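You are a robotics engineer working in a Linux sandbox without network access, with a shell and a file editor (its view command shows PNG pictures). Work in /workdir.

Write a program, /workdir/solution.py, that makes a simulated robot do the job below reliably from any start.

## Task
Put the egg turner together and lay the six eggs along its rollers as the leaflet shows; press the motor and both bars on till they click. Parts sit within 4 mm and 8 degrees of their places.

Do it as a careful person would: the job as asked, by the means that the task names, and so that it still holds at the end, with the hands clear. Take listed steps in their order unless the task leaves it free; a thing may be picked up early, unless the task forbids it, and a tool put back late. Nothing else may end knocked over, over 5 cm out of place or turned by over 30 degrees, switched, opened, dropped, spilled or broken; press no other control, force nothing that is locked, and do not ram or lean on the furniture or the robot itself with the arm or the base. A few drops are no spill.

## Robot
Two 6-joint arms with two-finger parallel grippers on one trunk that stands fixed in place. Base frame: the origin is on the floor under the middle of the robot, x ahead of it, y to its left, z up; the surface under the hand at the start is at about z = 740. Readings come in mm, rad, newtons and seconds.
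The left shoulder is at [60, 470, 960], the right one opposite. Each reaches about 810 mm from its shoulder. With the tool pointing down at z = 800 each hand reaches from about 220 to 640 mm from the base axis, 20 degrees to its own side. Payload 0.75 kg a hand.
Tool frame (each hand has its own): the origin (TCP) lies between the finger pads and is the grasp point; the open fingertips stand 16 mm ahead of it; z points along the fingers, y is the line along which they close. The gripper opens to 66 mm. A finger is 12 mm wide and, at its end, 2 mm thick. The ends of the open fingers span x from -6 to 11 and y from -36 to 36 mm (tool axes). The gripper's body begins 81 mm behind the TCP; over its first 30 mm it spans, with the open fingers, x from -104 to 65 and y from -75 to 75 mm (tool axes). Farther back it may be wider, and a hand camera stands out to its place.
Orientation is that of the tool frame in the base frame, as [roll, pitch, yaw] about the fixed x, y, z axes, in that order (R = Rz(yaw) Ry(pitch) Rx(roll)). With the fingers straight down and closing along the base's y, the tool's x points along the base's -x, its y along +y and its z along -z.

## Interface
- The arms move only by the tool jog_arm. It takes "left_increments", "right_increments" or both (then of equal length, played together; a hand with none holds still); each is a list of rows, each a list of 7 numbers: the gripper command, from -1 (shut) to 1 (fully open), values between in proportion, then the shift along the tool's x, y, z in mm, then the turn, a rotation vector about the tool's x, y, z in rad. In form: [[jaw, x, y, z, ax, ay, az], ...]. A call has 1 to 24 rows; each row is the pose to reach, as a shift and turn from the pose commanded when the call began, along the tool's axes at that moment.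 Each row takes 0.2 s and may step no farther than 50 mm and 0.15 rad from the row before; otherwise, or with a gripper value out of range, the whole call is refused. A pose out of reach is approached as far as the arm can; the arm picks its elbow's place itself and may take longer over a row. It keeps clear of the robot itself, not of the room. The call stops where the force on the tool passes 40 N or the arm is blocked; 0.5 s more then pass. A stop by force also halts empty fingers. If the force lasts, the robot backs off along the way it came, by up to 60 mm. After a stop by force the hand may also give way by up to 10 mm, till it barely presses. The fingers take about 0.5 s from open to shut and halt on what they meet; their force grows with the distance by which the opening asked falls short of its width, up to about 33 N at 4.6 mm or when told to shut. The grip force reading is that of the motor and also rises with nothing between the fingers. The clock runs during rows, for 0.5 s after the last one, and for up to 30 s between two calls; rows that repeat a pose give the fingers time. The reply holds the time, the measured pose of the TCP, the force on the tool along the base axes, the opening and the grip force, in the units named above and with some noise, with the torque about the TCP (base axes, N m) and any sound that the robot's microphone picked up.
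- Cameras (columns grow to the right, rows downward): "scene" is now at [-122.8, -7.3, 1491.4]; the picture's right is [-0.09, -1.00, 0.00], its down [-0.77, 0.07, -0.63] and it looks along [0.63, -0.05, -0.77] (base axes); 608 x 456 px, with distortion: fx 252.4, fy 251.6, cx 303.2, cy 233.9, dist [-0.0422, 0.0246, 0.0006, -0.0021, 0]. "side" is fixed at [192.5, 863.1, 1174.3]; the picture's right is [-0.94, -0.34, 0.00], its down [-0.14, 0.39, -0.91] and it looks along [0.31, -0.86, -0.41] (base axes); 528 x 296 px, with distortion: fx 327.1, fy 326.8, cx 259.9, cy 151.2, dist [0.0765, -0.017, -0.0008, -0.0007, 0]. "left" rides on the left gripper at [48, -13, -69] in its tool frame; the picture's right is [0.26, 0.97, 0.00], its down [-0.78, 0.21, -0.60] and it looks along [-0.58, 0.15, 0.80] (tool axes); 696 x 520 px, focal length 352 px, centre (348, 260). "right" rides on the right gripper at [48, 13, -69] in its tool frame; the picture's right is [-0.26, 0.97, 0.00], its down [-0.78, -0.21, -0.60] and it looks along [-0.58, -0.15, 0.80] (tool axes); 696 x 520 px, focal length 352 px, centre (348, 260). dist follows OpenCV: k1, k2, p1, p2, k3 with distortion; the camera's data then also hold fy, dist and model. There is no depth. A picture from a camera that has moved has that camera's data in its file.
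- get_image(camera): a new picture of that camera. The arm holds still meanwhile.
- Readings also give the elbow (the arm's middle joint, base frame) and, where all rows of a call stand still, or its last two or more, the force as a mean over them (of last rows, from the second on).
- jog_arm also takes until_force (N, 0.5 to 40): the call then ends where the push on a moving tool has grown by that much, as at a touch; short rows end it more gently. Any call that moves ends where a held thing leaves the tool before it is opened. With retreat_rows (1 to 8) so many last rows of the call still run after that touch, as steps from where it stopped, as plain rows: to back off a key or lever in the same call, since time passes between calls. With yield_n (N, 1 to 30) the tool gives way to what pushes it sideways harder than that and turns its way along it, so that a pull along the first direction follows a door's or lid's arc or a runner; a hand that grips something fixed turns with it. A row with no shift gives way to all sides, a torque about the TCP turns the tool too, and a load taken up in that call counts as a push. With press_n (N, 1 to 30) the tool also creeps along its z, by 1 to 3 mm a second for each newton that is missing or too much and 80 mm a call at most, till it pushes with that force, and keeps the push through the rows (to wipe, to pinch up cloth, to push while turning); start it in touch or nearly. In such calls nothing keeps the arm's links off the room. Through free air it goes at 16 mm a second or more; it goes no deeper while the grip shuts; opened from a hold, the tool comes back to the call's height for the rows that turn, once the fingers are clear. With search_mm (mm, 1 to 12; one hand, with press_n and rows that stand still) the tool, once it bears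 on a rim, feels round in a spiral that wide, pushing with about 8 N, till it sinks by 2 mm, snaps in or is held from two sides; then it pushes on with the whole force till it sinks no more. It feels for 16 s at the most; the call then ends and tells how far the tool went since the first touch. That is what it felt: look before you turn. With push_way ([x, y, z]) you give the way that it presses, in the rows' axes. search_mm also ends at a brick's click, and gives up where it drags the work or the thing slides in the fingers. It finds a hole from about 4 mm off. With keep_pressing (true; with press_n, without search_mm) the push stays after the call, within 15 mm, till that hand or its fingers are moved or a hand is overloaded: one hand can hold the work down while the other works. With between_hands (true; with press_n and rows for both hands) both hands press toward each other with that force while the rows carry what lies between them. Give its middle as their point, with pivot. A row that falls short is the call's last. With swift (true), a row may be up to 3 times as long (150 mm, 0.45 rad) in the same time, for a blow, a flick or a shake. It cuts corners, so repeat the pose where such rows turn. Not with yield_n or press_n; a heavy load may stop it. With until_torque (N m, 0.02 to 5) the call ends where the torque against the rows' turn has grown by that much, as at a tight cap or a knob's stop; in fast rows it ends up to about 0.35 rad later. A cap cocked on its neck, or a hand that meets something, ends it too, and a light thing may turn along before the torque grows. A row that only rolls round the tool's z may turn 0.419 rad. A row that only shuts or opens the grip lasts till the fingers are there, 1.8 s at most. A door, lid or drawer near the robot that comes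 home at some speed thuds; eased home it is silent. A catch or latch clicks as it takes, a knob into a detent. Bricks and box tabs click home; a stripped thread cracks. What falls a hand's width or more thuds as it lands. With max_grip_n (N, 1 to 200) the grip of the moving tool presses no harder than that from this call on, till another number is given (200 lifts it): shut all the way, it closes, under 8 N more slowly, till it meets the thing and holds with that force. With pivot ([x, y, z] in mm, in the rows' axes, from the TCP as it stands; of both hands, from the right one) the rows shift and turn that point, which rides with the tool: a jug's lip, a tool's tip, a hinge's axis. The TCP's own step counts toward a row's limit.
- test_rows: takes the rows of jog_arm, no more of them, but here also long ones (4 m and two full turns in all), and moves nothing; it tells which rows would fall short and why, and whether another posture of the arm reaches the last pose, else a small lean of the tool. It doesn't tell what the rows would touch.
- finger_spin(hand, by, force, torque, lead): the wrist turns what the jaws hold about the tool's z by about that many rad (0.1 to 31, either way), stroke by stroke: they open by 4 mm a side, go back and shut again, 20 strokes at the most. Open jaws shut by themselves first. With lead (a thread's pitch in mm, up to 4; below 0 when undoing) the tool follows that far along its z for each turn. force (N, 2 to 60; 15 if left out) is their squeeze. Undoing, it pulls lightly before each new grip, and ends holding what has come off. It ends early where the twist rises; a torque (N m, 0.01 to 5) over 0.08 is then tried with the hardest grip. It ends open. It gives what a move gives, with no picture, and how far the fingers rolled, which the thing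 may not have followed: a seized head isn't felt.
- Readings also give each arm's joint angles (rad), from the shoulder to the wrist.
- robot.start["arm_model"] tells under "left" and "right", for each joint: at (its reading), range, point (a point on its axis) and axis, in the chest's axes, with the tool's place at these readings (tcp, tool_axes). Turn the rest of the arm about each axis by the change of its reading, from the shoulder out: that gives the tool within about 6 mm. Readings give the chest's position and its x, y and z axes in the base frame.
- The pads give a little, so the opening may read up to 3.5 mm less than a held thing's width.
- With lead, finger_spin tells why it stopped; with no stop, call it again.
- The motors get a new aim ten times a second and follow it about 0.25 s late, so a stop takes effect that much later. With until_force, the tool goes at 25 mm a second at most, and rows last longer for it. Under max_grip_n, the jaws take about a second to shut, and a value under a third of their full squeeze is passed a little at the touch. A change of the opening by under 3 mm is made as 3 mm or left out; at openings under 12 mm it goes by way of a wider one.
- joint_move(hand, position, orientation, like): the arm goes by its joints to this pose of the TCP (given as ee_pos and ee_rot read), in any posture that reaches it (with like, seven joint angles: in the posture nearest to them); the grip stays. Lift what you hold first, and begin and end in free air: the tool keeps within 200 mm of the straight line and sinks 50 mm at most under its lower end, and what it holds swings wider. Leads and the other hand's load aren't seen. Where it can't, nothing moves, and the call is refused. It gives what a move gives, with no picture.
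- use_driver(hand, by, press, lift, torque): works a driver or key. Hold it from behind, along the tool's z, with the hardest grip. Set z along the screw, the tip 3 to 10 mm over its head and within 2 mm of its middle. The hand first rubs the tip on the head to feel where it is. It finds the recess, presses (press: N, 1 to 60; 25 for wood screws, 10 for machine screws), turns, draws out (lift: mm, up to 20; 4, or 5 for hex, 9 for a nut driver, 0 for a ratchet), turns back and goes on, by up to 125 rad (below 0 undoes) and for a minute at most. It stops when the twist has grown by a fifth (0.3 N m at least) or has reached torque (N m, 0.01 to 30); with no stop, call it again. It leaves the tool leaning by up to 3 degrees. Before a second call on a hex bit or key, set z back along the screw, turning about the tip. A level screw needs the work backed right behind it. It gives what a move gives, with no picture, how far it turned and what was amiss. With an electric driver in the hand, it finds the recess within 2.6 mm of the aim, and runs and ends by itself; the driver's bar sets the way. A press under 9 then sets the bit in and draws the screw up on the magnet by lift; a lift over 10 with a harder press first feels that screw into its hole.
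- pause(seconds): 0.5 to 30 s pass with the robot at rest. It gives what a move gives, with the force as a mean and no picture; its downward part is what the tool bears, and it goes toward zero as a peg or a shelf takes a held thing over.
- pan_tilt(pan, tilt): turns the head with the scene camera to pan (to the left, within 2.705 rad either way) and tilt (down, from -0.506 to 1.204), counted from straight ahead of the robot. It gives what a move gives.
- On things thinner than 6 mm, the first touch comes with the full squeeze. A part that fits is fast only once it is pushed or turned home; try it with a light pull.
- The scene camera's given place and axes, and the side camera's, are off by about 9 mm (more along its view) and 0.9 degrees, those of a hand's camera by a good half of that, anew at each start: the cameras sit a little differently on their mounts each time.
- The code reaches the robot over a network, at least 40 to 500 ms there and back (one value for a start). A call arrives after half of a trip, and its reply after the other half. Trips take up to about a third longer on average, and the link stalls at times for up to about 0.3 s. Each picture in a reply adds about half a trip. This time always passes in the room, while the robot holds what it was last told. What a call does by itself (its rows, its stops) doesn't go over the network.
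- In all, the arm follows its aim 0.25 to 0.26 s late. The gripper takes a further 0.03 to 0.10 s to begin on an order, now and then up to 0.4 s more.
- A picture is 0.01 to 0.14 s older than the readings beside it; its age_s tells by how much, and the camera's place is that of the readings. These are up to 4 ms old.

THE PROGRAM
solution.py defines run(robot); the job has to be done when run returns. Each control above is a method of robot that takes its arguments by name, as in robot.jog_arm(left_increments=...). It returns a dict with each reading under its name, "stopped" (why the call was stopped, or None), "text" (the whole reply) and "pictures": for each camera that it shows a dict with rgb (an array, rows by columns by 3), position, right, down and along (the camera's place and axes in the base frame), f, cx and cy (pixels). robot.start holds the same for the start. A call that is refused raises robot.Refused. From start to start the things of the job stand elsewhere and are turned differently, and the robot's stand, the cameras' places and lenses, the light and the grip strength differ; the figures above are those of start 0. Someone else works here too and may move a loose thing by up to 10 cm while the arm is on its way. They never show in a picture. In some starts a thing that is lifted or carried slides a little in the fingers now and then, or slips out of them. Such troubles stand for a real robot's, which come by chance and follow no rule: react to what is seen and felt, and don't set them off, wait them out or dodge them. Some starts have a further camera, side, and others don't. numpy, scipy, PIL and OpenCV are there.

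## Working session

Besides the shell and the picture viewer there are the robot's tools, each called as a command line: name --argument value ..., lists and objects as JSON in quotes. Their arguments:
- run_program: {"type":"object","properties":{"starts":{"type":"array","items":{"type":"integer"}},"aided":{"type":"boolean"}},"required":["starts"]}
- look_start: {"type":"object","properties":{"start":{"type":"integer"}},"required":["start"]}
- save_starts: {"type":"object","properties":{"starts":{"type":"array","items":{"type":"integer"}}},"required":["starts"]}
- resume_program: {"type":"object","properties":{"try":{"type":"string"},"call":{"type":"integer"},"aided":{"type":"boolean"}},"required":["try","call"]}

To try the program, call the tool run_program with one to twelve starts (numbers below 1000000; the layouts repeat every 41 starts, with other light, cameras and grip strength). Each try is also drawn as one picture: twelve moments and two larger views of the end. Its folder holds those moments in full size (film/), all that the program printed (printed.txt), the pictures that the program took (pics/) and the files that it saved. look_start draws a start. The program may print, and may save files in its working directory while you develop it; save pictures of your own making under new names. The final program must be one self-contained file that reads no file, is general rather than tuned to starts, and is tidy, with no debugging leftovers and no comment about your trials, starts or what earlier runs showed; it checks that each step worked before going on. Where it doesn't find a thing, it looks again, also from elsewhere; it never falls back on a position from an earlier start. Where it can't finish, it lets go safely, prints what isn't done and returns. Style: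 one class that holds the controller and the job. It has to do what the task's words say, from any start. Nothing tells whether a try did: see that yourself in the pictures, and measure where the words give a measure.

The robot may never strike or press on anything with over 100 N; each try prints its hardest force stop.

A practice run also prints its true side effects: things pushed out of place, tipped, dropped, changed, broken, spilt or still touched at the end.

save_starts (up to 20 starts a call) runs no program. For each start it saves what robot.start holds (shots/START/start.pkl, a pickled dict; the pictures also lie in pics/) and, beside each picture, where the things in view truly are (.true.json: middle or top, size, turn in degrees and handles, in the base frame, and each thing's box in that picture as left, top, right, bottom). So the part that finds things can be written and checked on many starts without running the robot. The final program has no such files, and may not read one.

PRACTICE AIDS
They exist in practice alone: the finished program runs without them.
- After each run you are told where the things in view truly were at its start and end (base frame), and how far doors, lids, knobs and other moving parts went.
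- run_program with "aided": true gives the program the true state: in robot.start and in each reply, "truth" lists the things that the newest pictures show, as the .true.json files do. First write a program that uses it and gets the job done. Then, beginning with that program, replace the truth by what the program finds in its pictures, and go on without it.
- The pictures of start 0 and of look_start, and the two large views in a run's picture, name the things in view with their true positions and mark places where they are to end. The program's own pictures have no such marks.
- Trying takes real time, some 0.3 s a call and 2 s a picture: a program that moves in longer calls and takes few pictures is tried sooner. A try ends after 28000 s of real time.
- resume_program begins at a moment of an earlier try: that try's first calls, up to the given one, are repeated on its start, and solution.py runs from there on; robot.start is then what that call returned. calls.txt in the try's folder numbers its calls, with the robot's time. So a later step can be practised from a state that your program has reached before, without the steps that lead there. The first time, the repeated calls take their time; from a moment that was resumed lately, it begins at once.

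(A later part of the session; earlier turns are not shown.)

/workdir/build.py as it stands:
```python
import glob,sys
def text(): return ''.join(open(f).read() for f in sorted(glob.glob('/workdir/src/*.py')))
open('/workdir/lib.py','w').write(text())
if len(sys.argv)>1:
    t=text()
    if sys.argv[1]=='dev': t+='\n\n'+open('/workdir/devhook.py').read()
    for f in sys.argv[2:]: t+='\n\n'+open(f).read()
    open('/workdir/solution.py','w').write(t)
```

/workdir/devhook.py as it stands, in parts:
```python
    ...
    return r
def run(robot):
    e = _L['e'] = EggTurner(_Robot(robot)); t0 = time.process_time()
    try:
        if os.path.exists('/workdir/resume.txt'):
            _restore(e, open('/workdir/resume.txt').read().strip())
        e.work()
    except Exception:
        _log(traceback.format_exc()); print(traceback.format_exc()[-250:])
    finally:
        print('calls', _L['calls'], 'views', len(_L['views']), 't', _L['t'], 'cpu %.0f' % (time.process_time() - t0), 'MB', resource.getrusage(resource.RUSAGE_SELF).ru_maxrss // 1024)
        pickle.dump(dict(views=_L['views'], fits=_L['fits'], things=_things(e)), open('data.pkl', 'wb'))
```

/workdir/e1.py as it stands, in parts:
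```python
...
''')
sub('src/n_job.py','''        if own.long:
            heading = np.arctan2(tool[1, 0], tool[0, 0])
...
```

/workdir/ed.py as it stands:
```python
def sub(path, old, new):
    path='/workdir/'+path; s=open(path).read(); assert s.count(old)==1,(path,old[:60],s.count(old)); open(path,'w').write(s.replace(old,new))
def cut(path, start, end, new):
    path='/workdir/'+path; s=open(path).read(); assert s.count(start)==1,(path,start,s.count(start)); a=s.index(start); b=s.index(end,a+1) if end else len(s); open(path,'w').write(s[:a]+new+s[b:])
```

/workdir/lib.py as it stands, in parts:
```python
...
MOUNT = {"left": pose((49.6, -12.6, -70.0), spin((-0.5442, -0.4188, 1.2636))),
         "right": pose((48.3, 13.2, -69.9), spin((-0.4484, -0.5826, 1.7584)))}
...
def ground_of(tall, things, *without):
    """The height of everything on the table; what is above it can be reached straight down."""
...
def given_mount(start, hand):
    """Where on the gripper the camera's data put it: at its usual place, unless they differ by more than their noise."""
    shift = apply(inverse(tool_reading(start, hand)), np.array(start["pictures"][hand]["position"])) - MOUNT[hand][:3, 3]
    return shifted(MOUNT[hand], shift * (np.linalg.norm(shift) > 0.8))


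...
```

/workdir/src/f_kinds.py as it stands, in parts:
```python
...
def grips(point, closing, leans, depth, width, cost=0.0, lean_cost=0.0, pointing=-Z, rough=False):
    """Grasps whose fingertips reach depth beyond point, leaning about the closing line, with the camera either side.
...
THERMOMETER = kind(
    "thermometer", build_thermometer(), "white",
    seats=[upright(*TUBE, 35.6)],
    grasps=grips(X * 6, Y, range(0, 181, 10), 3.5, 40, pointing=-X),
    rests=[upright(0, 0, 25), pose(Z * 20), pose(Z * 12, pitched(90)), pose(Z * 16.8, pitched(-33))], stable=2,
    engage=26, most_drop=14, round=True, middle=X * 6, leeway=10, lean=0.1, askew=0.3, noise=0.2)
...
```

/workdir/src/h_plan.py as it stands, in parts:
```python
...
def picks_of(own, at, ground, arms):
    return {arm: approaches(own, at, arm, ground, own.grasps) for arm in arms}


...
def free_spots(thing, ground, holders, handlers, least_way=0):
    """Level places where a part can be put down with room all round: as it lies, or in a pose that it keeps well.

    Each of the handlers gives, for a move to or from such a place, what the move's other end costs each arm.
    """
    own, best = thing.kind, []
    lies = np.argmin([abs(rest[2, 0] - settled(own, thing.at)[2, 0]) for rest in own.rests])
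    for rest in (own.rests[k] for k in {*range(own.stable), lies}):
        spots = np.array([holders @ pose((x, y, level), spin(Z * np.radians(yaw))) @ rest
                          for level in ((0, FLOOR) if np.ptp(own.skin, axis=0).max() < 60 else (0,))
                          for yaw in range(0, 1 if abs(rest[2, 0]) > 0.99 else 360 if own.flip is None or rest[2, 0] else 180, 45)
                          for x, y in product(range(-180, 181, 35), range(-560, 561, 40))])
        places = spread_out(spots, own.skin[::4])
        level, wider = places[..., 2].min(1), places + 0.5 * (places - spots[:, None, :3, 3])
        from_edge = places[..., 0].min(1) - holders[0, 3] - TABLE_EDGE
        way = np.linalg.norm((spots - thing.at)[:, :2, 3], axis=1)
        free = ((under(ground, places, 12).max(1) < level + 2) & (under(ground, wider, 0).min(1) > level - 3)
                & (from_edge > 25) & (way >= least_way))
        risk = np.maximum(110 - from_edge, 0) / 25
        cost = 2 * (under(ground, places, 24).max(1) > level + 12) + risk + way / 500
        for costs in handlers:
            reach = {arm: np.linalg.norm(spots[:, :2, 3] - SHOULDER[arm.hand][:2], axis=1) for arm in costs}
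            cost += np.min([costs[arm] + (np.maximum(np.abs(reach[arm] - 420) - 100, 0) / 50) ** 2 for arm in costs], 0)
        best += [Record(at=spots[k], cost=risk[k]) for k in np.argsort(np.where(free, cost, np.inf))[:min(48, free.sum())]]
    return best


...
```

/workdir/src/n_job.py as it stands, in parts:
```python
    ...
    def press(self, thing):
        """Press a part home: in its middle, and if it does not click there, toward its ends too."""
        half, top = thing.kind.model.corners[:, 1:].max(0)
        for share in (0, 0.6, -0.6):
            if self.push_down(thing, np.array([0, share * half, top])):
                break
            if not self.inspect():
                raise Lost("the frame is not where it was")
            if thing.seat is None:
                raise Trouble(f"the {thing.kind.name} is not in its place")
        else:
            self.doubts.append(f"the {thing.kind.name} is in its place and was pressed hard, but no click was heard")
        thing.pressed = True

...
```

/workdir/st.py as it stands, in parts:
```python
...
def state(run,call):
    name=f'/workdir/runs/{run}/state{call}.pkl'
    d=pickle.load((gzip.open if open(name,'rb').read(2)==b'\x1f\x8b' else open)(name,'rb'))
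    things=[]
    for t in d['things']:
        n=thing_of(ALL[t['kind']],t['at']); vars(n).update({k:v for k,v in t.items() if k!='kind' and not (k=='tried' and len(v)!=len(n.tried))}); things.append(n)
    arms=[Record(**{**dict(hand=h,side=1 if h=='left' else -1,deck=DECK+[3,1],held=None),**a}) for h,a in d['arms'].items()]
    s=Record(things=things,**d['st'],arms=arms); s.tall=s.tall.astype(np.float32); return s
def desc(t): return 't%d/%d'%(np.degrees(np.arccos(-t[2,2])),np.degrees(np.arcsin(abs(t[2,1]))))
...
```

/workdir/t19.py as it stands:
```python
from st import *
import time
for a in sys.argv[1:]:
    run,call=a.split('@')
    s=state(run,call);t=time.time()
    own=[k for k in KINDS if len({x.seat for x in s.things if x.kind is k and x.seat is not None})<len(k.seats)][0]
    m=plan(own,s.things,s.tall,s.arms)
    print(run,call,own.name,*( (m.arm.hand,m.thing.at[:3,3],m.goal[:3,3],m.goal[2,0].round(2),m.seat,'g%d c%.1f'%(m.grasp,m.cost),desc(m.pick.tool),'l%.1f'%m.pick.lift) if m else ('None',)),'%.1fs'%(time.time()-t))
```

```bash
cd /workdir && for f in runs/03[89]_*/log.txt runs/04*/log.txt; do awk -v f=$f '/^PLAN.*move\([a-z]* idler.*seatNone/{p=$0;on=1;next} on&&/^place /{pl=1} on&&pl&&/SEEN/{print substr(f,6,14), substr(p,9,9), substr(p,index(p,"move(")+5,78), $2, substr($0,index($0,"TRUE")); on=0;pl=0} /^PLAN/{on=0;pl=0}' $f; done; cat st.py | head -30
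```

```text
038_start24/lo call 220  right idler gear[591.9 -29.6 752.8] [ 495.8 -502.3  753.4] g124 c29.9 pick10.9 True TRUE [501, -501, 753] yaw 1 tilt 101
038_start24/lo call 277  left idler gear[616.7  48.7 753.1] [392.  -22.  761.4] g0 c10.1 pick3.2 o23 pl True TRUE [390, -36, 761] yaw -91 tilt 111
038_start37/lo call 134  left idler gear[654.7 228.9 754.2] [466.4 377.7 753.4] g11 c12.4 pick0.9 o39 p True TRUE [459, 380, 753] yaw -180 tilt 11
038_start37/lo call 315  left idler gear[326.1 232.5 755.6] [396.7 418.3 753.4] g56 c20.3 pick0.6 o40 p True TRUE [399, 411, 753] yaw -46 tilt 169
038_start38/lo call 134  right idler gear[624.4 -25.  753.6] [427.8 -84.  761.4] g23 c16.5 pick5.8 o33  True TRUE [426, -81, 761] yaw -91 tilt 11
040_start32/lo call 101  left idler gear[516.9 344.4 753.3] [393.2 -19.9 761.4] g0 c7.0 pick0.0 o23 pla True TRUE [392, -21, 761] yaw -89 tilt 11
040_start32/lo call 160  left idler gear[637.6 310.  754.2] [393.2 -19.9 761.4] g0 c7.6 pick0.6 o23 pla False TRUE [393, -44, 761] yaw -89 tilt 124
040_start42/lo call 73 i left idler gear[662.   76.9 754.2] [430.8 -74.7 761.4] g41 c21.5 pick6.1 o35 p True TRUE [427, -68, 761] yaw -136 tilt 19
040_start42/lo call 129  left idler gear[351.3 251.5 753.7] [395.8 -74.3 761.4] g0 c7.1 pick0.0 o23 pla False TRUE [391, -94, 761] yaw 90 tilt 82
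040_start42/lo call 237  left idler gear[401.8 271.  754.6] [395.8 -74.3 761.4] g0 c7.1 pick0.0 o23 pla True TRUE [392, -71, 761] yaw -90 tilt 11
040_start49/lo call 103  left idler gear[632.1 113.8 754.9] [389.7 -22.5 761.4] g1 c8.9 pick1.9 o19 pla True TRUE [390, -15, 761] yaw 88 tilt 56
040_start49/lo call 162  left idler gear[629.8  51.9 755.3] [389.7 -22.5 761.4] g2 c9.8 pick2.0 o23 pla True TRUE [389, -18, 761] yaw -91 tilt 34
040_start52/lo call 165  left idler gear[640.7  48.1 753.7] [398.3  -1.6 761.4] g21 c15.1 pick5.7 o42 p True TRUE [391, 1, 761] yaw -90 tilt 23
040_start56/lo call 128  left idler gear[688.3 223.  753.9] [418.4 -18.7 761.4] g10 c15.2 pick7.1 o41 p True TRUE [426, -19, 761] yaw -180 tilt 34
040_start78/lo call 101  left idler gear[654.9 228.1 754.9] [428.6 -22.3 761.4] g11 c8.9 pick0.9 o39 pl True TRUE [426, -19, 761] yaw 45 tilt 1
040_start78/lo call 159  left idler gear[325.1 231.8 753.1] [428.3 -62.3 761.4] g56 c17.5 pick1.3 o37 p True TRUE [426, -58, 761] yaw 45 tilt 124
041_start207/l call 129  left idler gear[628.5  85.8 753.4] [394.6  -1.3 761.4] g9 c13.4 pick4.0 o33 pl True TRUE [390, 2, 761] yaw -89 tilt 11
041_start249/l call 101  left idler gear[656.2 288.1 754.2] [429.2 -19.7 761.4] g0 c7.9 pick0.6 o23 pla True TRUE [425, -20, 761] yaw 90 tilt 11
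041_start249/l call 163  left idler gear[594.2  59.9 753.4] [429.2 -59.7 761.4] g9 c19.1 pick10.7 o37 p True TRUE [429, -55, 761] yaw 46 tilt 79
041_start382/l call 102  left idler gear[371.  149.3 761.1] [387.7 -20.5 761.4] g1 c7.0 pick0.1 o23 pla True TRUE [390, -20, 761] yaw 90 tilt 11
041_start382/l call 162  left idler gear[637.  120.1 753.4] [422.7 -20.4 761.4] g11 c11.7 pick3.7 o43 p True TRUE [423, -21, 761] yaw 46 tilt 34
041_start426/l call 102  left idler gear[652.6 220.5 753.4] [424.2 -23.2 761.4] g18 c9.0 pick1.0 o41 pl True TRUE [427, -19, 761] yaw 45 tilt 11
041_start426/l call 162  left idler gear[321.3 234.6 753. ] [424.1 -63.2 761.4] g7 c10.3 pick1.3 o36 pl True TRUE [425, -60, 761] yaw 180 tilt 146
041_start469/l call 102  left idler gear[534.4 325.  753.5] [392.4 -23.1 761.4] g0 c7.0 pick0.0 o23 pla True TRUE [390, -20, 761] yaw 91 tilt 11
041_start469/l call 170  left idler gear[334.2 123.5 752.9] [427.2 -63.3 761.4] g39 c17.8 pick0.8 o41 p True TRUE [425, -58, 761] yaw -1 tilt 169
048_start10001 call 145  left idler gear[641.5  48.  752.9] [398.1  -1.1 761.4] g13 c15.4 pick6.6 o39 p True TRUE [391, -1, 761] yaw -91 tilt 26
import sys,pickle,gzip,numpy as np
from lib import *
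np.set_printoptions(precision=1,suppress=True,linewidth=200)
ALL={k.name:k for k in (*KINDS,FRAME_KIND,HOLDERS_KIND)}
def state(run,call):
    name=f'/workdir/runs/{run}/state{call}.pkl'
    d=pickle.load((gzip.open if open(name,'rb').read(2)==b'\x1f\x8b' else open)(name,'rb'))
    things=[]
    for t in d['things']:
        n=thing_of(ALL[t['kind']],t['at']); vars(n).update({k:v for k,v in t.items() if k!='kind' and not (k=='tried' and len(v)!=len(n.tried))}); things.append(n)
    arms=[Record(**{**dict(hand=h,side=1 if h=='left' else -1,deck=DECK+[3,1],held=None),**a}) for h,a in d['arms'].items()]
    s=Record(things=things,**d['st'],arms=arms); s.tall=s.tall.astype(np.float32); return s
def desc(t): return 't%d/%d'%(np.degrees(np.arccos(-t[2,2])),np.degrees(np.arcsin(abs(t[2,1]))))
if __name__=='__main__':
    s=state(*sys.argv[1:3])
    for t in s.things: print(t.kind.name,t.at[:3,3],t.at[:3,0].round(2).tolist(),t.seat,t.pressed)
    print('tall',s.tall.max(), (s.tall>0).sum())
```

```bash
cd /workdir && python - <<'EOF'
from ed import *
p='src/h_plan.py'
sub(p,'''    for rest in (own.rests[k] for k in {*range(own.stable), lies}):
''','''    for rest, rolls in ((own.rests[k], k >= own.stable) for k in {*range(own.stable), lies}):
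''')
sub(p,"risk = np.maximum(110 - from_edge, 0) / 25","risk = np.maximum(110 - from_edge, 0) / 25 + 8 * rolls")
sub(p,'''"""Level places where a part can be put down with room all round: as it lies, or in a pose that it keeps well.''','''"""Level places where a part can be put down with room all round: in a pose that it keeps well, or else as it lies.''')
p='src/f_kinds.py'
sub(p,'''    grasps=grips(X * 6, Y, range(0, 181, 10), 3.5, 40, pointing=-X),
''','''    grasps=grips(X * 6, Y, range(0, 181, 10), 3.5, 40, pointing=-X) + grips(X * 6, X, [0], -9, 12, 10, rough=True),
''')
sub('src/n_job.py',"for share in (0, 0.6, -0.6):","for share in (0, 0.6, -0.6, 0):")
sub('src/n_job.py','"""Press a part home: in its middle, and if it does not click there, toward its ends too."""','"""Press a part home: in its middle, and if it does not click there, toward its ends and in the middle again."""')
EOF
python build.py dev; python t19.py 048_start615@494 048_start615@572; python - <<'EOF'
from st import *
s=state('048_start615',572)
t=[t for t in s.things if t.kind is THERMOMETER][0]
g=ground_of(s.tall,s.things,t)
p=picks_of(THERMOMETER,t.at,g,s.arms)
for a in p:
    print(a.hand,[(k,round(w.cost,1),desc(w.tool)) for k,w in enumerate(p[a]) if w.cost<100])
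EOF
```

```text
048_start615 494 thermometer right [ 383.2 -300.3  765.7] [ 324.2 -161.8  765. ] 1.0 None g6 c12.3 t24/0 l0.0 3.5s
048_start615 572 thermometer right [339.3 -77.5 757.4] [ 289.6 -121.5  760. ] 0.0 None g39 c31.5 t35/34 l0.0 3.7s
left []
right [(38, np.float64(6.9), 't35/34'), (39, np.float64(6.4), 't35/34')]
```

```bash
cd /workdir && echo /workdir/runs/048_start615/state572.pkl > resume.txt; sed -n 570,574p runs/048_start615/calls.txt
```

```text
570 1249.2 s get_image
571 1251.8 s jog_arm
572 1252.0 s get_image
573 1264.8 s jog_arm
574 1268.7 s jog_arm
```

resume_program --try "048_start615" --call 572 --aided true

```text
start 615: the program crashed; ended at 1252 s after 0 calls; force stops 0; side effects: none; picture: runs/049_start615/film.png
truly, at the start (base frame, mm): egg roller middle [443.0, 347.0, 768.0], turned -90.0 degrees; egg roller middle [443.0, 299.0, 768.0], turned -90.0 degrees; egg roller middle [443.0, 251.0, 768.0], turned -90.0 degrees; egg roller middle [443.0, 203.0, 768.0], turned -90.0 degrees; idler gear middle [647.0, 330.0, 753.0], turned 36.0 degrees; idler gear middle [549.0, 427.0, 753.0], turned 37.0 degrees; idler gear middle [603.0, 415.0, 753.0], turned -67.0 degrees; dial thermometer middle [387.0, -300.0, 758.0], turned 163.0 degrees; pullet egg middle [469.0, -204.0, 768.0], turned -90.0 degrees; pullet egg middle [634.0, -286.0, 760.0], turned 170.0 degrees; pullet egg middle [527.0, -336.0, 767.0], turned 108.0 degrees; pullet egg middle [689.0, -367.0, 760.0], turned 3.0 degrees; pullet egg middle [670.0, -171.0, 759.0], turned 152.0 degrees; pullet egg middle [533.0, -462.0, 760.0], turned -1.0 degrees; turner motor middle [337.0, -447.0, 761.0], turned 148.0 degrees; wide gear bar middle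 [306.0, 0.0, 747.0], turned -92.0 degrees
truly, at the end (base frame, mm): egg roller middle [448.0, -14.0, 768.0], turned -90.0 degrees; egg roller middle [449.0, 98.0, 768.0], turned -90.0 degrees; egg roller middle [449.0, 42.0, 768.0], turned -90.0 degrees; egg roller middle [448.0, -70.0, 768.0], turned -90.0 degrees; idler gear middle [525.0, 70.0, 768.0], turned -89.0 degrees; idler gear middle [524.0, -42.0, 768.0], turned 90.0 degrees; idler gear middle [525.0, 14.0, 768.0], turned -90.0 degrees; dial thermometer middle [336.0, -81.0, 753.0], turned 177.0 degrees; pullet egg middle [469.0, -204.0, 768.0], turned -90.0 degrees; pullet egg middle [634.0, -286.0, 760.0], turned 170.0 degrees; pullet egg middle [527.0, -336.0, 767.0], turned 108.0 degrees; pullet egg middle [689.0, -367.0, 760.0], turned 3.0 degrees; pullet egg middle [670.0, -171.0, 759.0], turned 152.0 degrees; pullet egg middle [533.0, -462.0, 760.0], turned -1.0 degrees; turner motor middle [546.0, -98.0, 769.0], turned -90.0 degrees; wide gear bar middle [524.0, 0.0, 792.0], turned -90.0 degrees
Traceback (most recent call last):
  File "solution.py", line 2198, in run
    e = _L['e'] = EggTurner(_Robot(robot)); t0 = time.process_time()
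                  ~~~~~~~~~^^^^^^^^^^^^^^^
  File "solution.py", line 1274, in __init__
    command=None, astray=True, given_mount=given_mount(robot.start, hand)) for hand in SHOULDER]
                                           ~~~~~~~~~~~^^^^^^^^^^^^^^^^^^^
  File "solution.py", line 1254, in given_mount
    shift = apply(inverse(tool_reading(start, hand)), np.array(start["pictures"][hand]["position"])) - MOUNT[hand][:3, 3]
                                                               ~~~~~~~~~~~~~~~~~^^^^^^
KeyError: 'left'
```

```bash
cd /workdir && python - <<'EOF'
from ed import *
sub('devhook.py',"def run(robot):\n","if os.path.exists('/workdir/resume.txt'):\n    def given_mount(start, hand): return MOUNT[hand]\ndef run(robot):\n")
EOF
python build.py dev
```

```text
(no output)
```

resume_program --try "048_start615" --call 572 --aided true

```text
start 615: the program ran to its end; ended at 1994 s after 318 calls; force stops 0; side effects: none; picture: runs/050_start615/film.png
truly, at the start (base frame, mm): egg roller middle [443.0, 347.0, 768.0], turned -90.0 degrees; egg roller middle [443.0, 299.0, 768.0], turned -90.0 degrees; egg roller middle [443.0, 251.0, 768.0], turned -90.0 degrees; egg roller middle [443.0, 203.0, 768.0], turned -90.0 degrees; idler gear middle [647.0, 330.0, 753.0], turned 36.0 degrees; idler gear middle [549.0, 427.0, 753.0], turned 37.0 degrees; idler gear middle [603.0, 415.0, 753.0], turned -67.0 degrees; dial thermometer middle [387.0, -300.0, 758.0], turned 163.0 degrees; pullet egg middle [469.0, -204.0, 768.0], turned -90.0 degrees; pullet egg middle [634.0, -286.0, 760.0], turned 170.0 degrees; pullet egg middle [527.0, -336.0, 767.0], turned 108.0 degrees; pullet egg middle [689.0, -367.0, 760.0], turned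 3.0 degrees; pullet egg middle [670.0, -171.0, 759.0], turned 152.0 degrees; pullet egg middle [533.0, -462.0, 760.0], turned -1.0 degrees; turner motor middle [337.0, -447.0, 761.0], turned 148.0 degrees; wide gear bar middle [306.0, 0.0, 747.0], turned -92.0 degrees
truly, at the end (base frame, mm): egg roller middle [448.0, -14.0, 768.0], turned -90.0 degrees; egg roller middle [449.0, 98.0, 768.0], turned -90.0 degrees; egg roller middle [449.0, 42.0, 768.0], turned -90.0 degrees; egg roller middle [448.0, -70.0, 768.0], turned -90.0 degrees; idler gear middle [525.0, 70.0, 768.0], turned -89.0 degrees; idler gear middle [524.0, -42.0, 768.0], turned 90.0 degrees; dial thermometer middle [560.0, 74.0, 769.0], turned 73.0 degrees; pullet egg middle [408.0, 70.0, 786.0], turned -90.0 degrees; pullet egg middle [472.0, -42.0, 786.0], turned -90.0 degrees; pullet egg middle [472.0, 13.0, 786.0], turned -90.0 degrees; pullet egg middle [408.0, 13.0, 786.0], turned -90.0 degrees; pullet egg middle [407.0, -42.0, 786.0], turned -84.0 degrees; pullet egg middle [472.0, 70.0, 786.0], turned -91.0 degrees; turner motor middle [546.0, -98.0, 769.0], turned -90.0 degrees; wide gear bar middle [524.0, 0.0, 792.0], turned -90.0 degrees; narrow axle bar middle [362.0, 14.0, 784.0], turned 90.0 degrees
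Done.
calls 890 views 58 t 1993.7 cpu 45 MB 325
```

```bash
cd /workdir && rm resume.txt; L=runs/050_start615/log.txt; grep "AXIS" $L | tail -7 | cut -c1-200; grep -n "PLAN\|!!" $L | cut -c1-170; grep -h "AXIS" runs/043_start615/log.txt | tail -6; rm -rf runs/04[5-9]*/pics runs/050*/pics; cat sm.py
```

```text
    AXIS [480.2  66.9 787. ] down 10 -> 10 yaw -6 TRUE [474, 70, 786] yaw -94 tilt 13 pitch 6
    AXIS [413.3  10.8 787. ] down 1 -> 1 yaw -0 TRUE [408, 13, 786] yaw -90 tilt 12 pitch 0
    AXIS [476.9 -45.3 787. ] down 1 -> 1 yaw -1 TRUE [472, -42, 786] yaw -90 tilt 12 pitch 0
    AXIS [411.9 -45.  787. ] down 1 -> 1 yaw 1 TRUE [407, -42, 786] yaw -84 tilt 79 pitch 0
    AXIS [477.7  67.4 787. ] down 0 -> 3 yaw -2 TRUE [472, 70, 786] yaw -91 tilt 5 pitch 2
    AXIS [477.7  10.4 787. ] down 1 -> 0 yaw -0 TRUE [472, 13, 786] yaw -90 tilt 11 pitch 0
    AXIS [413.4  67.7 787. ] down 2 -> 2 yaw -1 TRUE [408, 70, 786] yaw -90 tilt 16 pitch 0
1:PLAN at call 572 thermometer move(right thermometer[339.3 -77.5 757.4] [ 289.6 -121.5  760. ] g39 c31.5 pick6.4 o29 place0.0 l0.5) seatNone 5.3s
88:PLAN at call 596 thermometer move(left thermometer[ 285.1 -121.8  760. ] [566.5  70.6 775.6] g10 c5.8 pick1.8 o52 place4.0 l13.9) seat0 0.2s
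216:PLAN at call 634 egg move(right egg[ 534.2 -465.   760.8] [478.6  67.  787. ] g24 c9.3 pick1.4 o52 place6.3 l3.5) seat2 3.1s
330:PLAN at call 667 egg move(right egg[ 471.8 -207.1  767.9] [412.8  67.4 787. ] g28 c3.8 pick0.4 o52 place2.3 l2.8) seat5 2.9s
450:PLAN at call 703 egg move(right egg[ 529.1 -340.1  769. ] [478.1  11.  787. ] g6 c2.7 pick0.6 o52 place1.9 l1.6) seat1 1.5s
559:PLAN at call 734 egg move(right egg[ 691.4 -372.5  759.7] [412.3  11.5 787. ] g8 c2.1 pick1.4 o57 place0.7 l1.0) seat4 1.2s
669:PLAN at call 766 egg move(right egg[ 636.5 -291.2  761. ] [477.6 -44.9 787. ] g9 c2.0 pick1.3 o57 place0.6 l1.0) seat0 1.4s
787:PLAN at call 800 egg move(right egg[ 673.7 -176.3  759.6] [411.7 -44.5 787. ] g30 c4.9 pick3.7 o61 place0.2 l1.0) seat3 1.3s
982:PLAN at call 847 egg move(left egg[480.   67.1 787. ] [478.4  67.1 787. ] g8 c1.0 pick0.6 o52 place0.4 l1.0) seat2 1.5s
    AXIS [409.   15.2 787. ] down 1 -> 1 yaw -2 TRUE [404, 16, 786] yaw -91 tilt 34 pitch 0
    AXIS [472.1 -41.9 787. ] down 1 -> 1 yaw -1 TRUE [468, -41, 786] yaw -91 tilt 11 pitch 0
    AXIS [412.5  71.3 787. ] down 1 -> 2 yaw -3 TRUE [407, 72, 786] yaw -91 tilt 12 pitch 0
    AXIS [408.3 -41.  787. ] down 4 -> 4 yaw 1 TRUE [404, -40, 786] yaw -84 tilt 59 pitch 3
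    AXIS [474.  14. 787.] down 1 -> 1 yaw -1 TRUE [469, 15, 786] yaw -91 tilt 11 pitch 0
    AXIS [475.8  70.2 787. ] down 3 -> 3 yaw -2 TRUE [470, 71, 786] yaw -91 tilt 11 pitch 0
# sm.py RUNPREFIX : one-screen summary of runs
import sys,glob,re,pickle,numpy as np
for d in sorted(glob.glob(f'/workdir/runs/{sys.argv[1]}*'),key=lambda d:int(d.split('start')[1])):
    L=open(d+'/log.txt').read().split('\n');out=[];last=''
    for l in L:
        l=l.strip()
        m=re.match(r'PLAN at call (\d+) ([a-z ]+) (None|move\((\w)\w+ .* c([\d.]+) pick)',l)
        if m: out.append(f' {m[1]}:{m[2][:2]}'+(f'{m[4].upper()}{float(m[5]):.0f}' if m[4] else '-NONE'));last=''
        elif l.startswith('-> ') and prev_lower and re.match(r'-> -?[\d.]+$',l):
            if float(l[3:])>3: out.append('^%.0f'%float(l[3:]))
        elif l.startswith('push_down'): out.append('P')
        elif 'heard' in l and l.startswith('#'): out.append('<'+re.search(r'heard:? *([^|]{0,25})',l)[1].strip()+'>')
        elif l.startswith('!!') and l!=last: out.append(' ['+l[3:]+']');last=l
        elif l.startswith('Traceback'): out.append(' CRASH')
        if l.startswith('lower'): prev_lower=True
        elif l.startswith('->') or l.startswith('PLAN') or l.startswith('set_up'): prev_lower=False
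    print(d.split('/')[-1],''.join(out))
```

```bash
cd /workdir; ls resume.txt; python build.py dev
```

```text
ls: cannot access 'resume.txt': No such file or directory
```

run_program --starts '[759,801,859,866,908,953,996,1042]' --aided true

```text
start 759: the program ran to its end; ended at 2011 s after 832 calls; force stops 0; side effects: none; picture: runs/051_start759/film.png
truly, at the start (base frame, mm): egg roller middle [435.0, 445.0, 762.0], turned -8.0 degrees; egg roller middle [393.0, 298.0, 768.0], turned -90.0 degrees; egg roller middle [393.0, 251.0, 768.0], turned -90.0 degrees; egg roller middle [393.0, 202.0, 768.0], turned -90.0 degrees; idler gear middle [368.0, 393.0, 753.0], turned 135.0 degrees; idler gear middle [570.0, 152.0, 753.0], turned -178.0 degrees; idler gear middle [583.0, -67.0, 753.0], turned -105.0 degrees; dial thermometer middle [488.0, -278.0, 766.0], turned 90.0 degrees; pullet egg middle [291.0, -455.0, 760.0], turned 32.0 degrees; pullet egg middle [335.0, -208.0, 759.0], turned 12.0 degrees; pullet egg middle [586.0, -169.0, 760.0], turned 80.0 degrees; pullet egg middle [569.0, -385.0, 760.0], turned 167.0 degrees; pullet egg middle [495.0, -438.0, 760.0], turned -179.0 degrees; pullet egg middle [496.0, -336.0, 768.0], turned -90.0 degrees; turner motor middle [291.0, -223.0, 761.0], turned 63.0 degrees; wide gear bar middle [247.0, -29.0, 747.0], turned -99.0 degrees
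truly, at the end (base frame, mm): egg roller middle [397.0, -70.0, 768.0], turned -90.0 degrees; egg roller middle [398.0, -14.0, 768.0], turned -90.0 degrees; egg roller middle [399.0, 42.0, 768.0], turned 90.0 degrees; egg roller middle [397.0, 98.0, 768.0], turned -90.0 degrees; idler gear middle [475.0, -42.0, 768.0], turned -89.0 degrees; idler gear middle [473.0, 14.0, 768.0], turned 90.0 degrees; idler gear middle [475.0, 70.0, 768.0], turned -91.0 degrees; dial thermometer middle [511.0, 74.0, 769.0], turned 150.0 degrees; pullet egg middle [357.0, 70.0, 786.0], turned -90.0 degrees; pullet egg middle [423.0, 70.0, 786.0], turned 90.0 degrees; pullet egg middle [359.0, -42.0, 786.0], turned -90.0 degrees; pullet egg middle [424.0, -43.0, 787.0], turned -90.0 degrees; pullet egg middle [422.0, 14.0, 786.0], turned -90.0 degrees; pullet egg middle [358.0, 14.0, 787.0], turned -90.0 degrees; turner motor middle [497.0, -98.0, 769.0], turned -90.0 degrees; wide gear bar middle [474.0, 0.0, 792.0], turned -90.0 degrees
Trouble: the roller slipped out of the fingers
Done.
calls 832 views 164 t 2010.9 cpu 162 MB 367

start 801: the program ran to its end; ended at 2169 s after 825 calls; force stops 0; side effects: none; picture: runs/051_start801/film.png
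truly, at the start (base frame, mm): egg roller middle [402.0, 333.0, 758.0], turned 120.0 degrees; egg roller middle [393.0, 198.0, 768.0], turned -90.0 degrees; egg roller middle [393.0, 151.0, 768.0], turned -90.0 degrees; egg roller middle [393.0, 102.0, 768.0], turned -90.0 degrees; idler gear middle [592.0, 47.0, 753.0], turned 141.0 degrees; idler gear middle [581.0, -23.0, 753.0], turned -29.0 degrees; idler gear middle [588.0, 271.0, 753.0], turned 70.0 degrees; dial thermometer middle [307.0, -480.0, 758.0], turned -82.0 degrees; pullet egg middle [594.0, -275.0, 760.0], turned 2.0 degrees; pullet egg middle [389.0, -400.0, 768.0], turned 60.0 degrees; pullet egg middle [585.0, -376.0, 760.0], turned 134.0 degrees; pullet egg middle [549.0, -536.0, 760.0], turned -49.0 degrees; pullet egg middle [475.0, -303.0, 767.0], turned -87.0 degrees; pullet egg middle [429.0, -490.0, 760.0], turned -177.0 degrees; turner motor middle [575.0, -177.0, 761.0], turned 89.0 degrees; wide gear bar middle [239.0, -125.0, 747.0], turned -97.0 degrees
truly, at the end (base frame, mm): egg roller middle [399.0, -114.0, 768.0], turned -90.0 degrees; egg roller middle [399.0, -2.0, 768.0], turned -90.0 degrees; egg roller middle [398.0, -58.0, 768.0], turned -90.0 degrees; egg roller middle [397.0, -171.0, 768.0], turned -90.0 degrees; idler gear middle [474.0, -86.0, 768.0], turned -90.0 degrees; idler gear middle [474.0, -31.0, 768.0], turned 90.0 degrees; idler gear middle [473.0, -142.0, 768.0], turned -91.0 degrees; dial thermometer middle [511.0, -26.0, 769.0], turned 97.0 degrees; pullet egg middle [357.0, -142.0, 786.0], turned -90.0 degrees; pullet egg middle [423.0, -86.0, 787.0], turned -90.0 degrees; pullet egg middle [358.0, -86.0, 787.0], turned -90.0 degrees; pullet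 egg middle [423.0, -142.0, 786.0], turned -90.0 degrees; pullet egg middle [422.0, -30.0, 786.0], turned -90.0 degrees; pullet egg middle [357.0, -30.0, 786.0], turned -90.0 degrees; turner motor middle [497.0, -198.0, 769.0], turned -90.0 degrees; wide gear bar middle [474.0, -100.0, 792.0], turned 90.0 degrees
Trouble: the idler gear cannot be set down as it is held
Done.
calls 825 views 160 t 2168.8 cpu 163 MB 378

start 859: the program ran to its end; ended at 1793 s after 764 calls; force stops 0; side effects: none; picture: runs/051_start859/film.png
truly, at the start (base frame, mm): egg roller middle [470.0, 351.0, 758.0], turned -117.0 degrees; egg roller middle [393.0, 198.0, 768.0], turned -90.0 degrees; egg roller middle [393.0, 151.0, 768.0], turned -90.0 degrees; egg roller middle [393.0, 102.0, 768.0], turned -90.0 degrees; idler gear middle [583.0, 4.0, 753.0], turned 35.0 degrees; idler gear middle [581.0, 179.0, 753.0], turned -127.0 degrees; idler gear middle [344.0, 334.0, 753.0], turned 110.0 degrees; dial thermometer middle [327.0, -530.0, 758.0], turned -31.0 degrees; pullet egg middle [580.0, -308.0, 760.0], turned -2.0 degrees; pullet egg middle [694.0, -391.0, 760.0], turned -7.0 degrees; pullet egg middle [314.0, -297.0, 760.0], turned -138.0 degrees; pullet egg middle [434.0, -514.0, 760.0], turned -87.0 degrees; pullet egg middle [458.0, -430.0, 768.0], turned -154.0 degrees; pullet egg middle [580.0, -228.0, 760.0], turned -77.0 degrees; turner motor middle [511.0, -553.0, 761.0], turned -25.0 degrees; wide gear bar middle [243.0, -214.0, 747.0], turned -88.0 degrees
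truly, at the end (base frame, mm): egg roller middle [394.0, -2.0, 768.0], turned -89.0 degrees; egg roller middle [396.0, -59.0, 768.0], turned -89.0 degrees; egg roller middle [396.0, -115.0, 768.0], turned -89.0 degrees; egg roller middle [397.0, -171.0, 768.0], turned -89.0 degrees; idler gear middle [472.0, -85.0, 768.0], turned -89.0 degrees; idler gear middle [473.0, -141.0, 768.0], turned -89.0 degrees; idler gear middle [472.0, -29.0, 768.0], turned 90.0 degrees; dial thermometer middle [508.0, -25.0, 769.0], turned 165.0 degrees; pullet egg middle [423.0, -143.0, 787.0], turned -90.0 degrees; pullet egg middle [357.0, -143.0, 787.0], turned -90.0 degrees; pullet egg middle [421.0, -87.0, 787.0], turned -89.0 degrees; pullet egg middle [355.0, -31.0, 786.0], turned -89.0 degrees; pullet egg middle [420.0, -30.0, 786.0], turned -89.0 degrees; pullet egg middle [356.0, -87.0, 787.0], turned -89.0 degrees; turner motor middle [496.0, -197.0, 769.0], turned -90.0 degrees; wide gear bar middle [472.0, -99.0, 792.0], turned -89.0 degrees
Done.
calls 764 views 146 t 1792.5 cpu 152 MB 365

start 866: the program ran to its end; ended at 1637 s after 725 calls; force stops 0; side effects: none; picture: runs/051_start866/film.png
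truly, at the start (base frame, mm): egg roller middle [443.0, 347.0, 768.0], turned -90.0 degrees; egg roller middle [443.0, 298.0, 768.0], turned -90.0 degrees; egg roller middle [443.0, 251.0, 768.0], turned -90.0 degrees; egg roller middle [443.0, 202.0, 768.0], turned -90.0 degrees; idler gear middle [598.0, 417.0, 753.0], turned 5.0 degrees; idler gear middle [646.0, 356.0, 753.0], turned -168.0 degrees; idler gear middle [635.0, 189.0, 753.0], turned -67.0 degrees; dial thermometer middle [505.0, -328.0, 766.0], turned -137.0 degrees; pullet egg middle [506.0, -249.0, 768.0], turned 118.0 degrees; pullet egg middle [596.0, -407.0, 760.0], turned 139.0 degrees; pullet egg middle [356.0, -252.0, 759.0], turned 165.0 degrees; pullet egg middle [632.0, -211.0, 759.0], turned 156.0 degrees; pullet egg middle [383.0, -447.0, 760.0], turned 49.0 degrees; pullet egg middle [297.0, -401.0, 760.0], turned 84.0 degrees; turner motor middle [311.0, -251.0, 761.0], turned 18.0 degrees; wide gear bar middle [278.0, 11.0, 747.0], turned -87.0 degrees
truly, at the end (base frame, mm): egg roller middle [449.0, 41.0, 768.0], turned -90.0 degrees; egg roller middle [449.0, 98.0, 768.0], turned -90.0 degrees; egg roller middle [449.0, -14.0, 768.0], turned -90.0 degrees; egg roller middle [448.0, -71.0, 768.0], turned -90.0 degrees; idler gear middle [523.0, -42.0, 768.0], turned -90.0 degrees; idler gear middle [524.0, 14.0, 768.0], turned -91.0 degrees; idler gear middle [525.0, 70.0, 768.0], turned -90.0 degrees; dial thermometer middle [561.0, 74.0, 769.0], turned 36.0 degrees; pullet egg middle [473.0, 14.0, 787.0], turned -90.0 degrees; pullet egg middle [474.0, -42.0, 786.0], turned -90.0 degrees; pullet egg middle [408.0, 14.0, 787.0], turned 90.0 degrees; pullet egg middle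 [408.0, -42.0, 786.0], turned 90.0 degrees; pullet egg middle [408.0, 70.0, 786.0], turned -90.0 degrees; pullet egg middle [472.0, 70.0, 786.0], turned -90.0 degrees; turner motor middle [547.0, -98.0, 769.0], turned -90.0 degrees; wide gear bar middle [524.0, 0.0, 792.0], turned -90.0 degrees
Done.
calls 725 views 145 t 1637.2 cpu 133 MB 369

start 908: the program ran to its end; ended at 3215 s after 1373 calls; force stops 0; side effects: none; picture: runs/051_start908/film.png
truly, at the start (base frame, mm): egg roller middle [443.0, 247.0, 768.0], turned -90.0 degrees; egg roller middle [468.0, 353.0, 758.0], turned 95.0 degrees; egg roller middle [443.0, 151.0, 768.0], turned -90.0 degrees; egg roller middle [443.0, 102.0, 768.0], turned -90.0 degrees; idler gear middle [629.0, 269.0, 753.0], turned 58.0 degrees; idler gear middle [612.0, 55.0, 753.0], turned -177.0 degrees; idler gear middle [622.0, -148.0, 753.0], turned 166.0 degrees; dial thermometer middle [638.0, -488.0, 758.0], turned -140.0 degrees; pullet egg middle [498.0, -327.0, 768.0], turned 91.0 degrees; pullet egg middle [350.0, -506.0, 760.0], turned -140.0 degrees; pullet egg middle [382.0, -470.0, 759.0], turned 33.0 degrees; pullet egg middle [430.0, -494.0, 760.0], turned 92.0 degrees; pullet egg middle [621.0, -214.0, 760.0], turned 1.0 degrees; pullet egg middle [618.0, -297.0, 760.0], turned -80.0 degrees; turner motor middle [525.0, -504.0, 761.0], turned -154.0 degrees; wide gear bar middle [313.0, -187.0, 747.0], turned 91.0 degrees
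truly, at the end (base frame, mm): egg roller middle [451.0, -3.0, 768.0], turned -90.0 degrees; egg roller middle [450.0, -59.0, 768.0], turned -90.0 degrees; egg roller middle [449.0, -115.0, 768.0], turned -90.0 degrees; egg roller middle [450.0, -170.0, 768.0], turned -90.0 degrees; idler gear middle [524.0, -87.0, 768.0], turned -90.0 degrees; idler gear middle [525.0, -142.0, 768.0], turned -90.0 degrees; idler gear middle [526.0, -31.0, 768.0], turned 90.0 degrees; dial thermometer middle [638.0, -488.0, 758.0], turned -140.0 degrees; pullet egg middle [498.0, -327.0, 768.0], turned 91.0 degrees; pullet egg middle [350.0, -506.0, 760.0], turned -140.0 degrees; pullet egg middle [382.0, -470.0, 759.0], turned 33.0 degrees; pullet egg middle [430.0, -494.0, 760.0], turned 92.0 degrees; pullet egg middle [621.0, -214.0, 760.0], turned 1.0 degrees; pullet egg middle [618.0, -297.0, 760.0], turned -80.0 degrees; turner motor middle [548.0, -199.0, 769.0], turned -90.0 degrees; wide gear bar middle [332.0, -176.0, 755.0], turned 92.0 degrees
Trouble: the idler gear did not stay where it was put
Trouble: the wide bar slipped out of the fingers
Trouble: the wide bar is not where it was
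Trouble: the wide bar is not where it was
Trouble: the wide bar is not where it was
Trouble: the wide bar is not where it was
Trouble: the wide bar is not where it was
Trouble: the wide bar is not where it was
Not done: wide bar, narrow bar, thermometer, egg
calls 1373 views 423 t 3214.5 cpu 320 MB 432

start 953: the program ran to its end; ended at 1800 s after 782 calls; force stops 0; side effects: none; picture: runs/051_start953/film.png
truly, at the start (base frame, mm): egg roller middle [393.0, 247.0, 768.0], turned -90.0 degrees; egg roller middle [500.0, 358.0, 758.0], turned 63.0 degrees; egg roller middle [393.0, 151.0, 768.0], turned -90.0 degrees; egg roller middle [393.0, 102.0, 768.0], turned -90.0 degrees; idler gear middle [585.0, -43.0, 753.0], turned 169.0 degrees; idler gear middle [603.0, 240.0, 753.0], turned 110.0 degrees; idler gear middle [581.0, 34.0, 753.0], turned -84.0 degrees; dial thermometer middle [273.0, -375.0, 758.0], turned 12.0 degrees; pullet egg middle [310.0, -538.0, 760.0], turned -53.0 degrees; pullet egg middle [600.0, -202.0, 760.0], turned 22.0 degrees; pullet egg middle [633.0, -480.0, 760.0], turned 86.0 degrees; pullet egg middle [467.0, -537.0, 760.0], turned 61.0 degrees; pullet egg middle [582.0, -308.0, 760.0], turned -74.0 degrees; pullet egg middle [457.0, -430.0, 768.0], turned 0.0 degrees; turner motor middle [277.0, -301.0, 761.0], turned -7.0 degrees; wide gear bar middle [260.0, -106.0, 747.0], turned -87.0 degrees
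truly, at the end (base frame, mm): egg roller middle [398.0, -1.0, 768.0], turned -90.0 degrees; egg roller middle [398.0, -58.0, 768.0], turned -90.0 degrees; egg roller middle [397.0, -114.0, 768.0], turned -90.0 degrees; egg roller middle [398.0, -170.0, 768.0], turned -90.0 degrees; idler gear middle [475.0, -86.0, 768.0], turned 90.0 degrees; idler gear middle [475.0, -141.0, 768.0], turned -90.0 degrees; idler gear middle [474.0, -30.0, 768.0], turned -90.0 degrees; dial thermometer middle [511.0, -26.0, 769.0], turned 163.0 degrees; pullet egg middle [423.0, -86.0, 787.0], turned -90.0 degrees; pullet egg middle [359.0, -142.0, 786.0], turned -90.0 degrees; pullet egg middle [357.0, -86.0, 787.0], turned -90.0 degrees; pullet egg middle [423.0, -30.0, 786.0], turned -90.0 degrees; pullet egg middle [422.0, -142.0, 786.0], turned -90.0 degrees; pullet egg middle [358.0, -30.0, 786.0], turned -90.0 degrees; turner motor middle [497.0, -198.0, 769.0], turned -90.0 degrees; wide gear bar middle [474.0, -100.0, 792.0], turned 90.0 degrees
Done.
calls 782 views 146 t 1800.1 cpu 150 MB 359

start 996: the program ran to its end; ended at 1774 s after 782 calls; force stops 0; side effects: none; picture: runs/051_start996/film.png
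truly, at the start (base frame, mm): egg roller middle [568.0, 436.0, 758.0], turned 84.0 degrees; egg roller middle [443.0, 299.0, 768.0], turned -90.0 degrees; egg roller middle [443.0, 251.0, 768.0], turned -90.0 degrees; egg roller middle [443.0, 203.0, 768.0], turned -90.0 degrees; idler gear middle [429.0, 398.0, 753.0], turned 160.0 degrees; idler gear middle [611.0, 170.0, 753.0], turned -11.0 degrees; idler gear middle [333.0, 372.0, 753.0], turned 108.0 degrees; dial thermometer middle [460.0, -243.0, 766.0], turned 114.0 degrees; pullet egg middle [611.0, -196.0, 760.0], turned 163.0 degrees; pullet egg middle [595.0, -306.0, 759.0], turned -83.0 degrees; pullet egg middle [355.0, -435.0, 760.0], turned -34.0 degrees; pullet egg middle [635.0, -95.0, 760.0], turned -64.0 degrees; pullet egg middle [542.0, -444.0, 760.0], turned -41.0 degrees; pullet egg middle [617.0, -346.0, 759.0], turned -11.0 degrees; turner motor middle [315.0, -183.0, 761.0], turned -85.0 degrees; wide gear bar middle [298.0, 10.0, 747.0], turned -100.0 degrees
truly, at the end (base frame, mm): egg roller middle [449.0, 42.0, 768.0], turned -90.0 degrees; egg roller middle [449.0, 98.0, 768.0], turned -90.0 degrees; egg roller middle [450.0, -14.0, 768.0], turned -90.0 degrees; egg roller middle [450.0, -71.0, 768.0], turned -90.0 degrees; idler gear middle [524.0, -42.0, 768.0], turned 90.0 degrees; idler gear middle [525.0, 14.0, 768.0], turned 89.0 degrees; idler gear middle [525.0, 70.0, 768.0], turned -90.0 degrees; dial thermometer middle [562.0, 74.0, 769.0], turned 79.0 degrees; pullet egg middle [408.0, -42.0, 786.0], turned -90.0 degrees; pullet egg middle [408.0, 14.0, 786.0], turned 88.0 degrees; pullet egg middle [408.0, 70.0, 787.0], turned -90.0 degrees; pullet egg middle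 [473.0, -42.0, 786.0], turned -90.0 degrees; pullet egg middle [473.0, 70.0, 786.0], turned -90.0 degrees; pullet egg middle [474.0, 14.0, 786.0], turned 90.0 degrees; turner motor middle [547.0, -98.0, 769.0], turned -90.0 degrees; wide gear bar middle [525.0, 0.0, 792.0], turned -90.0 degrees
Done.
calls 782 views 154 t 1773.6 cpu 143 MB 363

start 1042: the program ran to its end; ended at 1588 s after 729 calls; force stops 0; side effects: none; picture: runs/051_start1042/film.png
truly, at the start (base frame, mm): egg roller middle [532.0, 455.0, 758.0], turned 140.0 degrees; egg roller middle [443.0, 298.0, 768.0], turned -90.0 degrees; egg roller middle [443.0, 251.0, 768.0], turned -90.0 degrees; egg roller middle [443.0, 202.0, 768.0], turned -90.0 degrees; idler gear middle [634.0, 167.0, 753.0], turned 11.0 degrees; idler gear middle [626.0, 299.0, 753.0], turned -29.0 degrees; idler gear middle [641.0, -94.0, 753.0], turned 122.0 degrees; dial thermometer middle [384.0, -275.0, 758.0], turned 121.0 degrees; pullet egg middle [365.0, -197.0, 760.0], turned -80.0 degrees; pullet egg middle [498.0, -335.0, 767.0], turned 173.0 degrees; pullet egg middle [652.0, -225.0, 760.0], turned -179.0 degrees; pullet egg middle [529.0, -448.0, 760.0], turned 3.0 degrees; pullet egg middle [685.0, -404.0, 760.0], turned -114.0 degrees; pullet egg middle [457.0, -445.0, 760.0], turned -8.0 degrees; turner motor middle [364.0, -424.0, 761.0], turned -136.0 degrees; wide gear bar middle [274.0, -37.0, 747.0], turned -91.0 degrees
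truly, at the end (base frame, mm): egg roller middle [448.0, -14.0, 768.0], turned -90.0 degrees; egg roller middle [449.0, 42.0, 768.0], turned -90.0 degrees; egg roller middle [448.0, 98.0, 768.0], turned -90.0 degrees; egg roller middle [448.0, -71.0, 768.0], turned -90.0 degrees; idler gear middle [524.0, 14.0, 768.0], turned -90.0 degrees; idler gear middle [524.0, 69.0, 768.0], turned 90.0 degrees; idler gear middle [523.0, -42.0, 768.0], turned 89.0 degrees; dial thermometer middle [561.0, 74.0, 769.0], turned 113.0 degrees; pullet egg middle [407.0, 14.0, 787.0], turned -90.0 degrees; pullet egg middle [473.0, 70.0, 786.0], turned -90.0 degrees; pullet egg middle [407.0, -42.0, 786.0], turned -90.0 degrees; pullet egg middle [471.0, 14.0, 786.0], turned -90.0 degrees; pullet egg middle [473.0, -42.0, 786.0], turned -90.0 degrees; pullet egg middle [407.0, 70.0, 786.0], turned -90.0 degrees; turner motor middle [547.0, -98.0, 769.0], turned -90.0 degrees; wide gear bar middle [524.0, 0.0, 792.0], turned -90.0 degrees
Done.
calls 729 views 146 t 1587.5 cpu 137 MB 362
```

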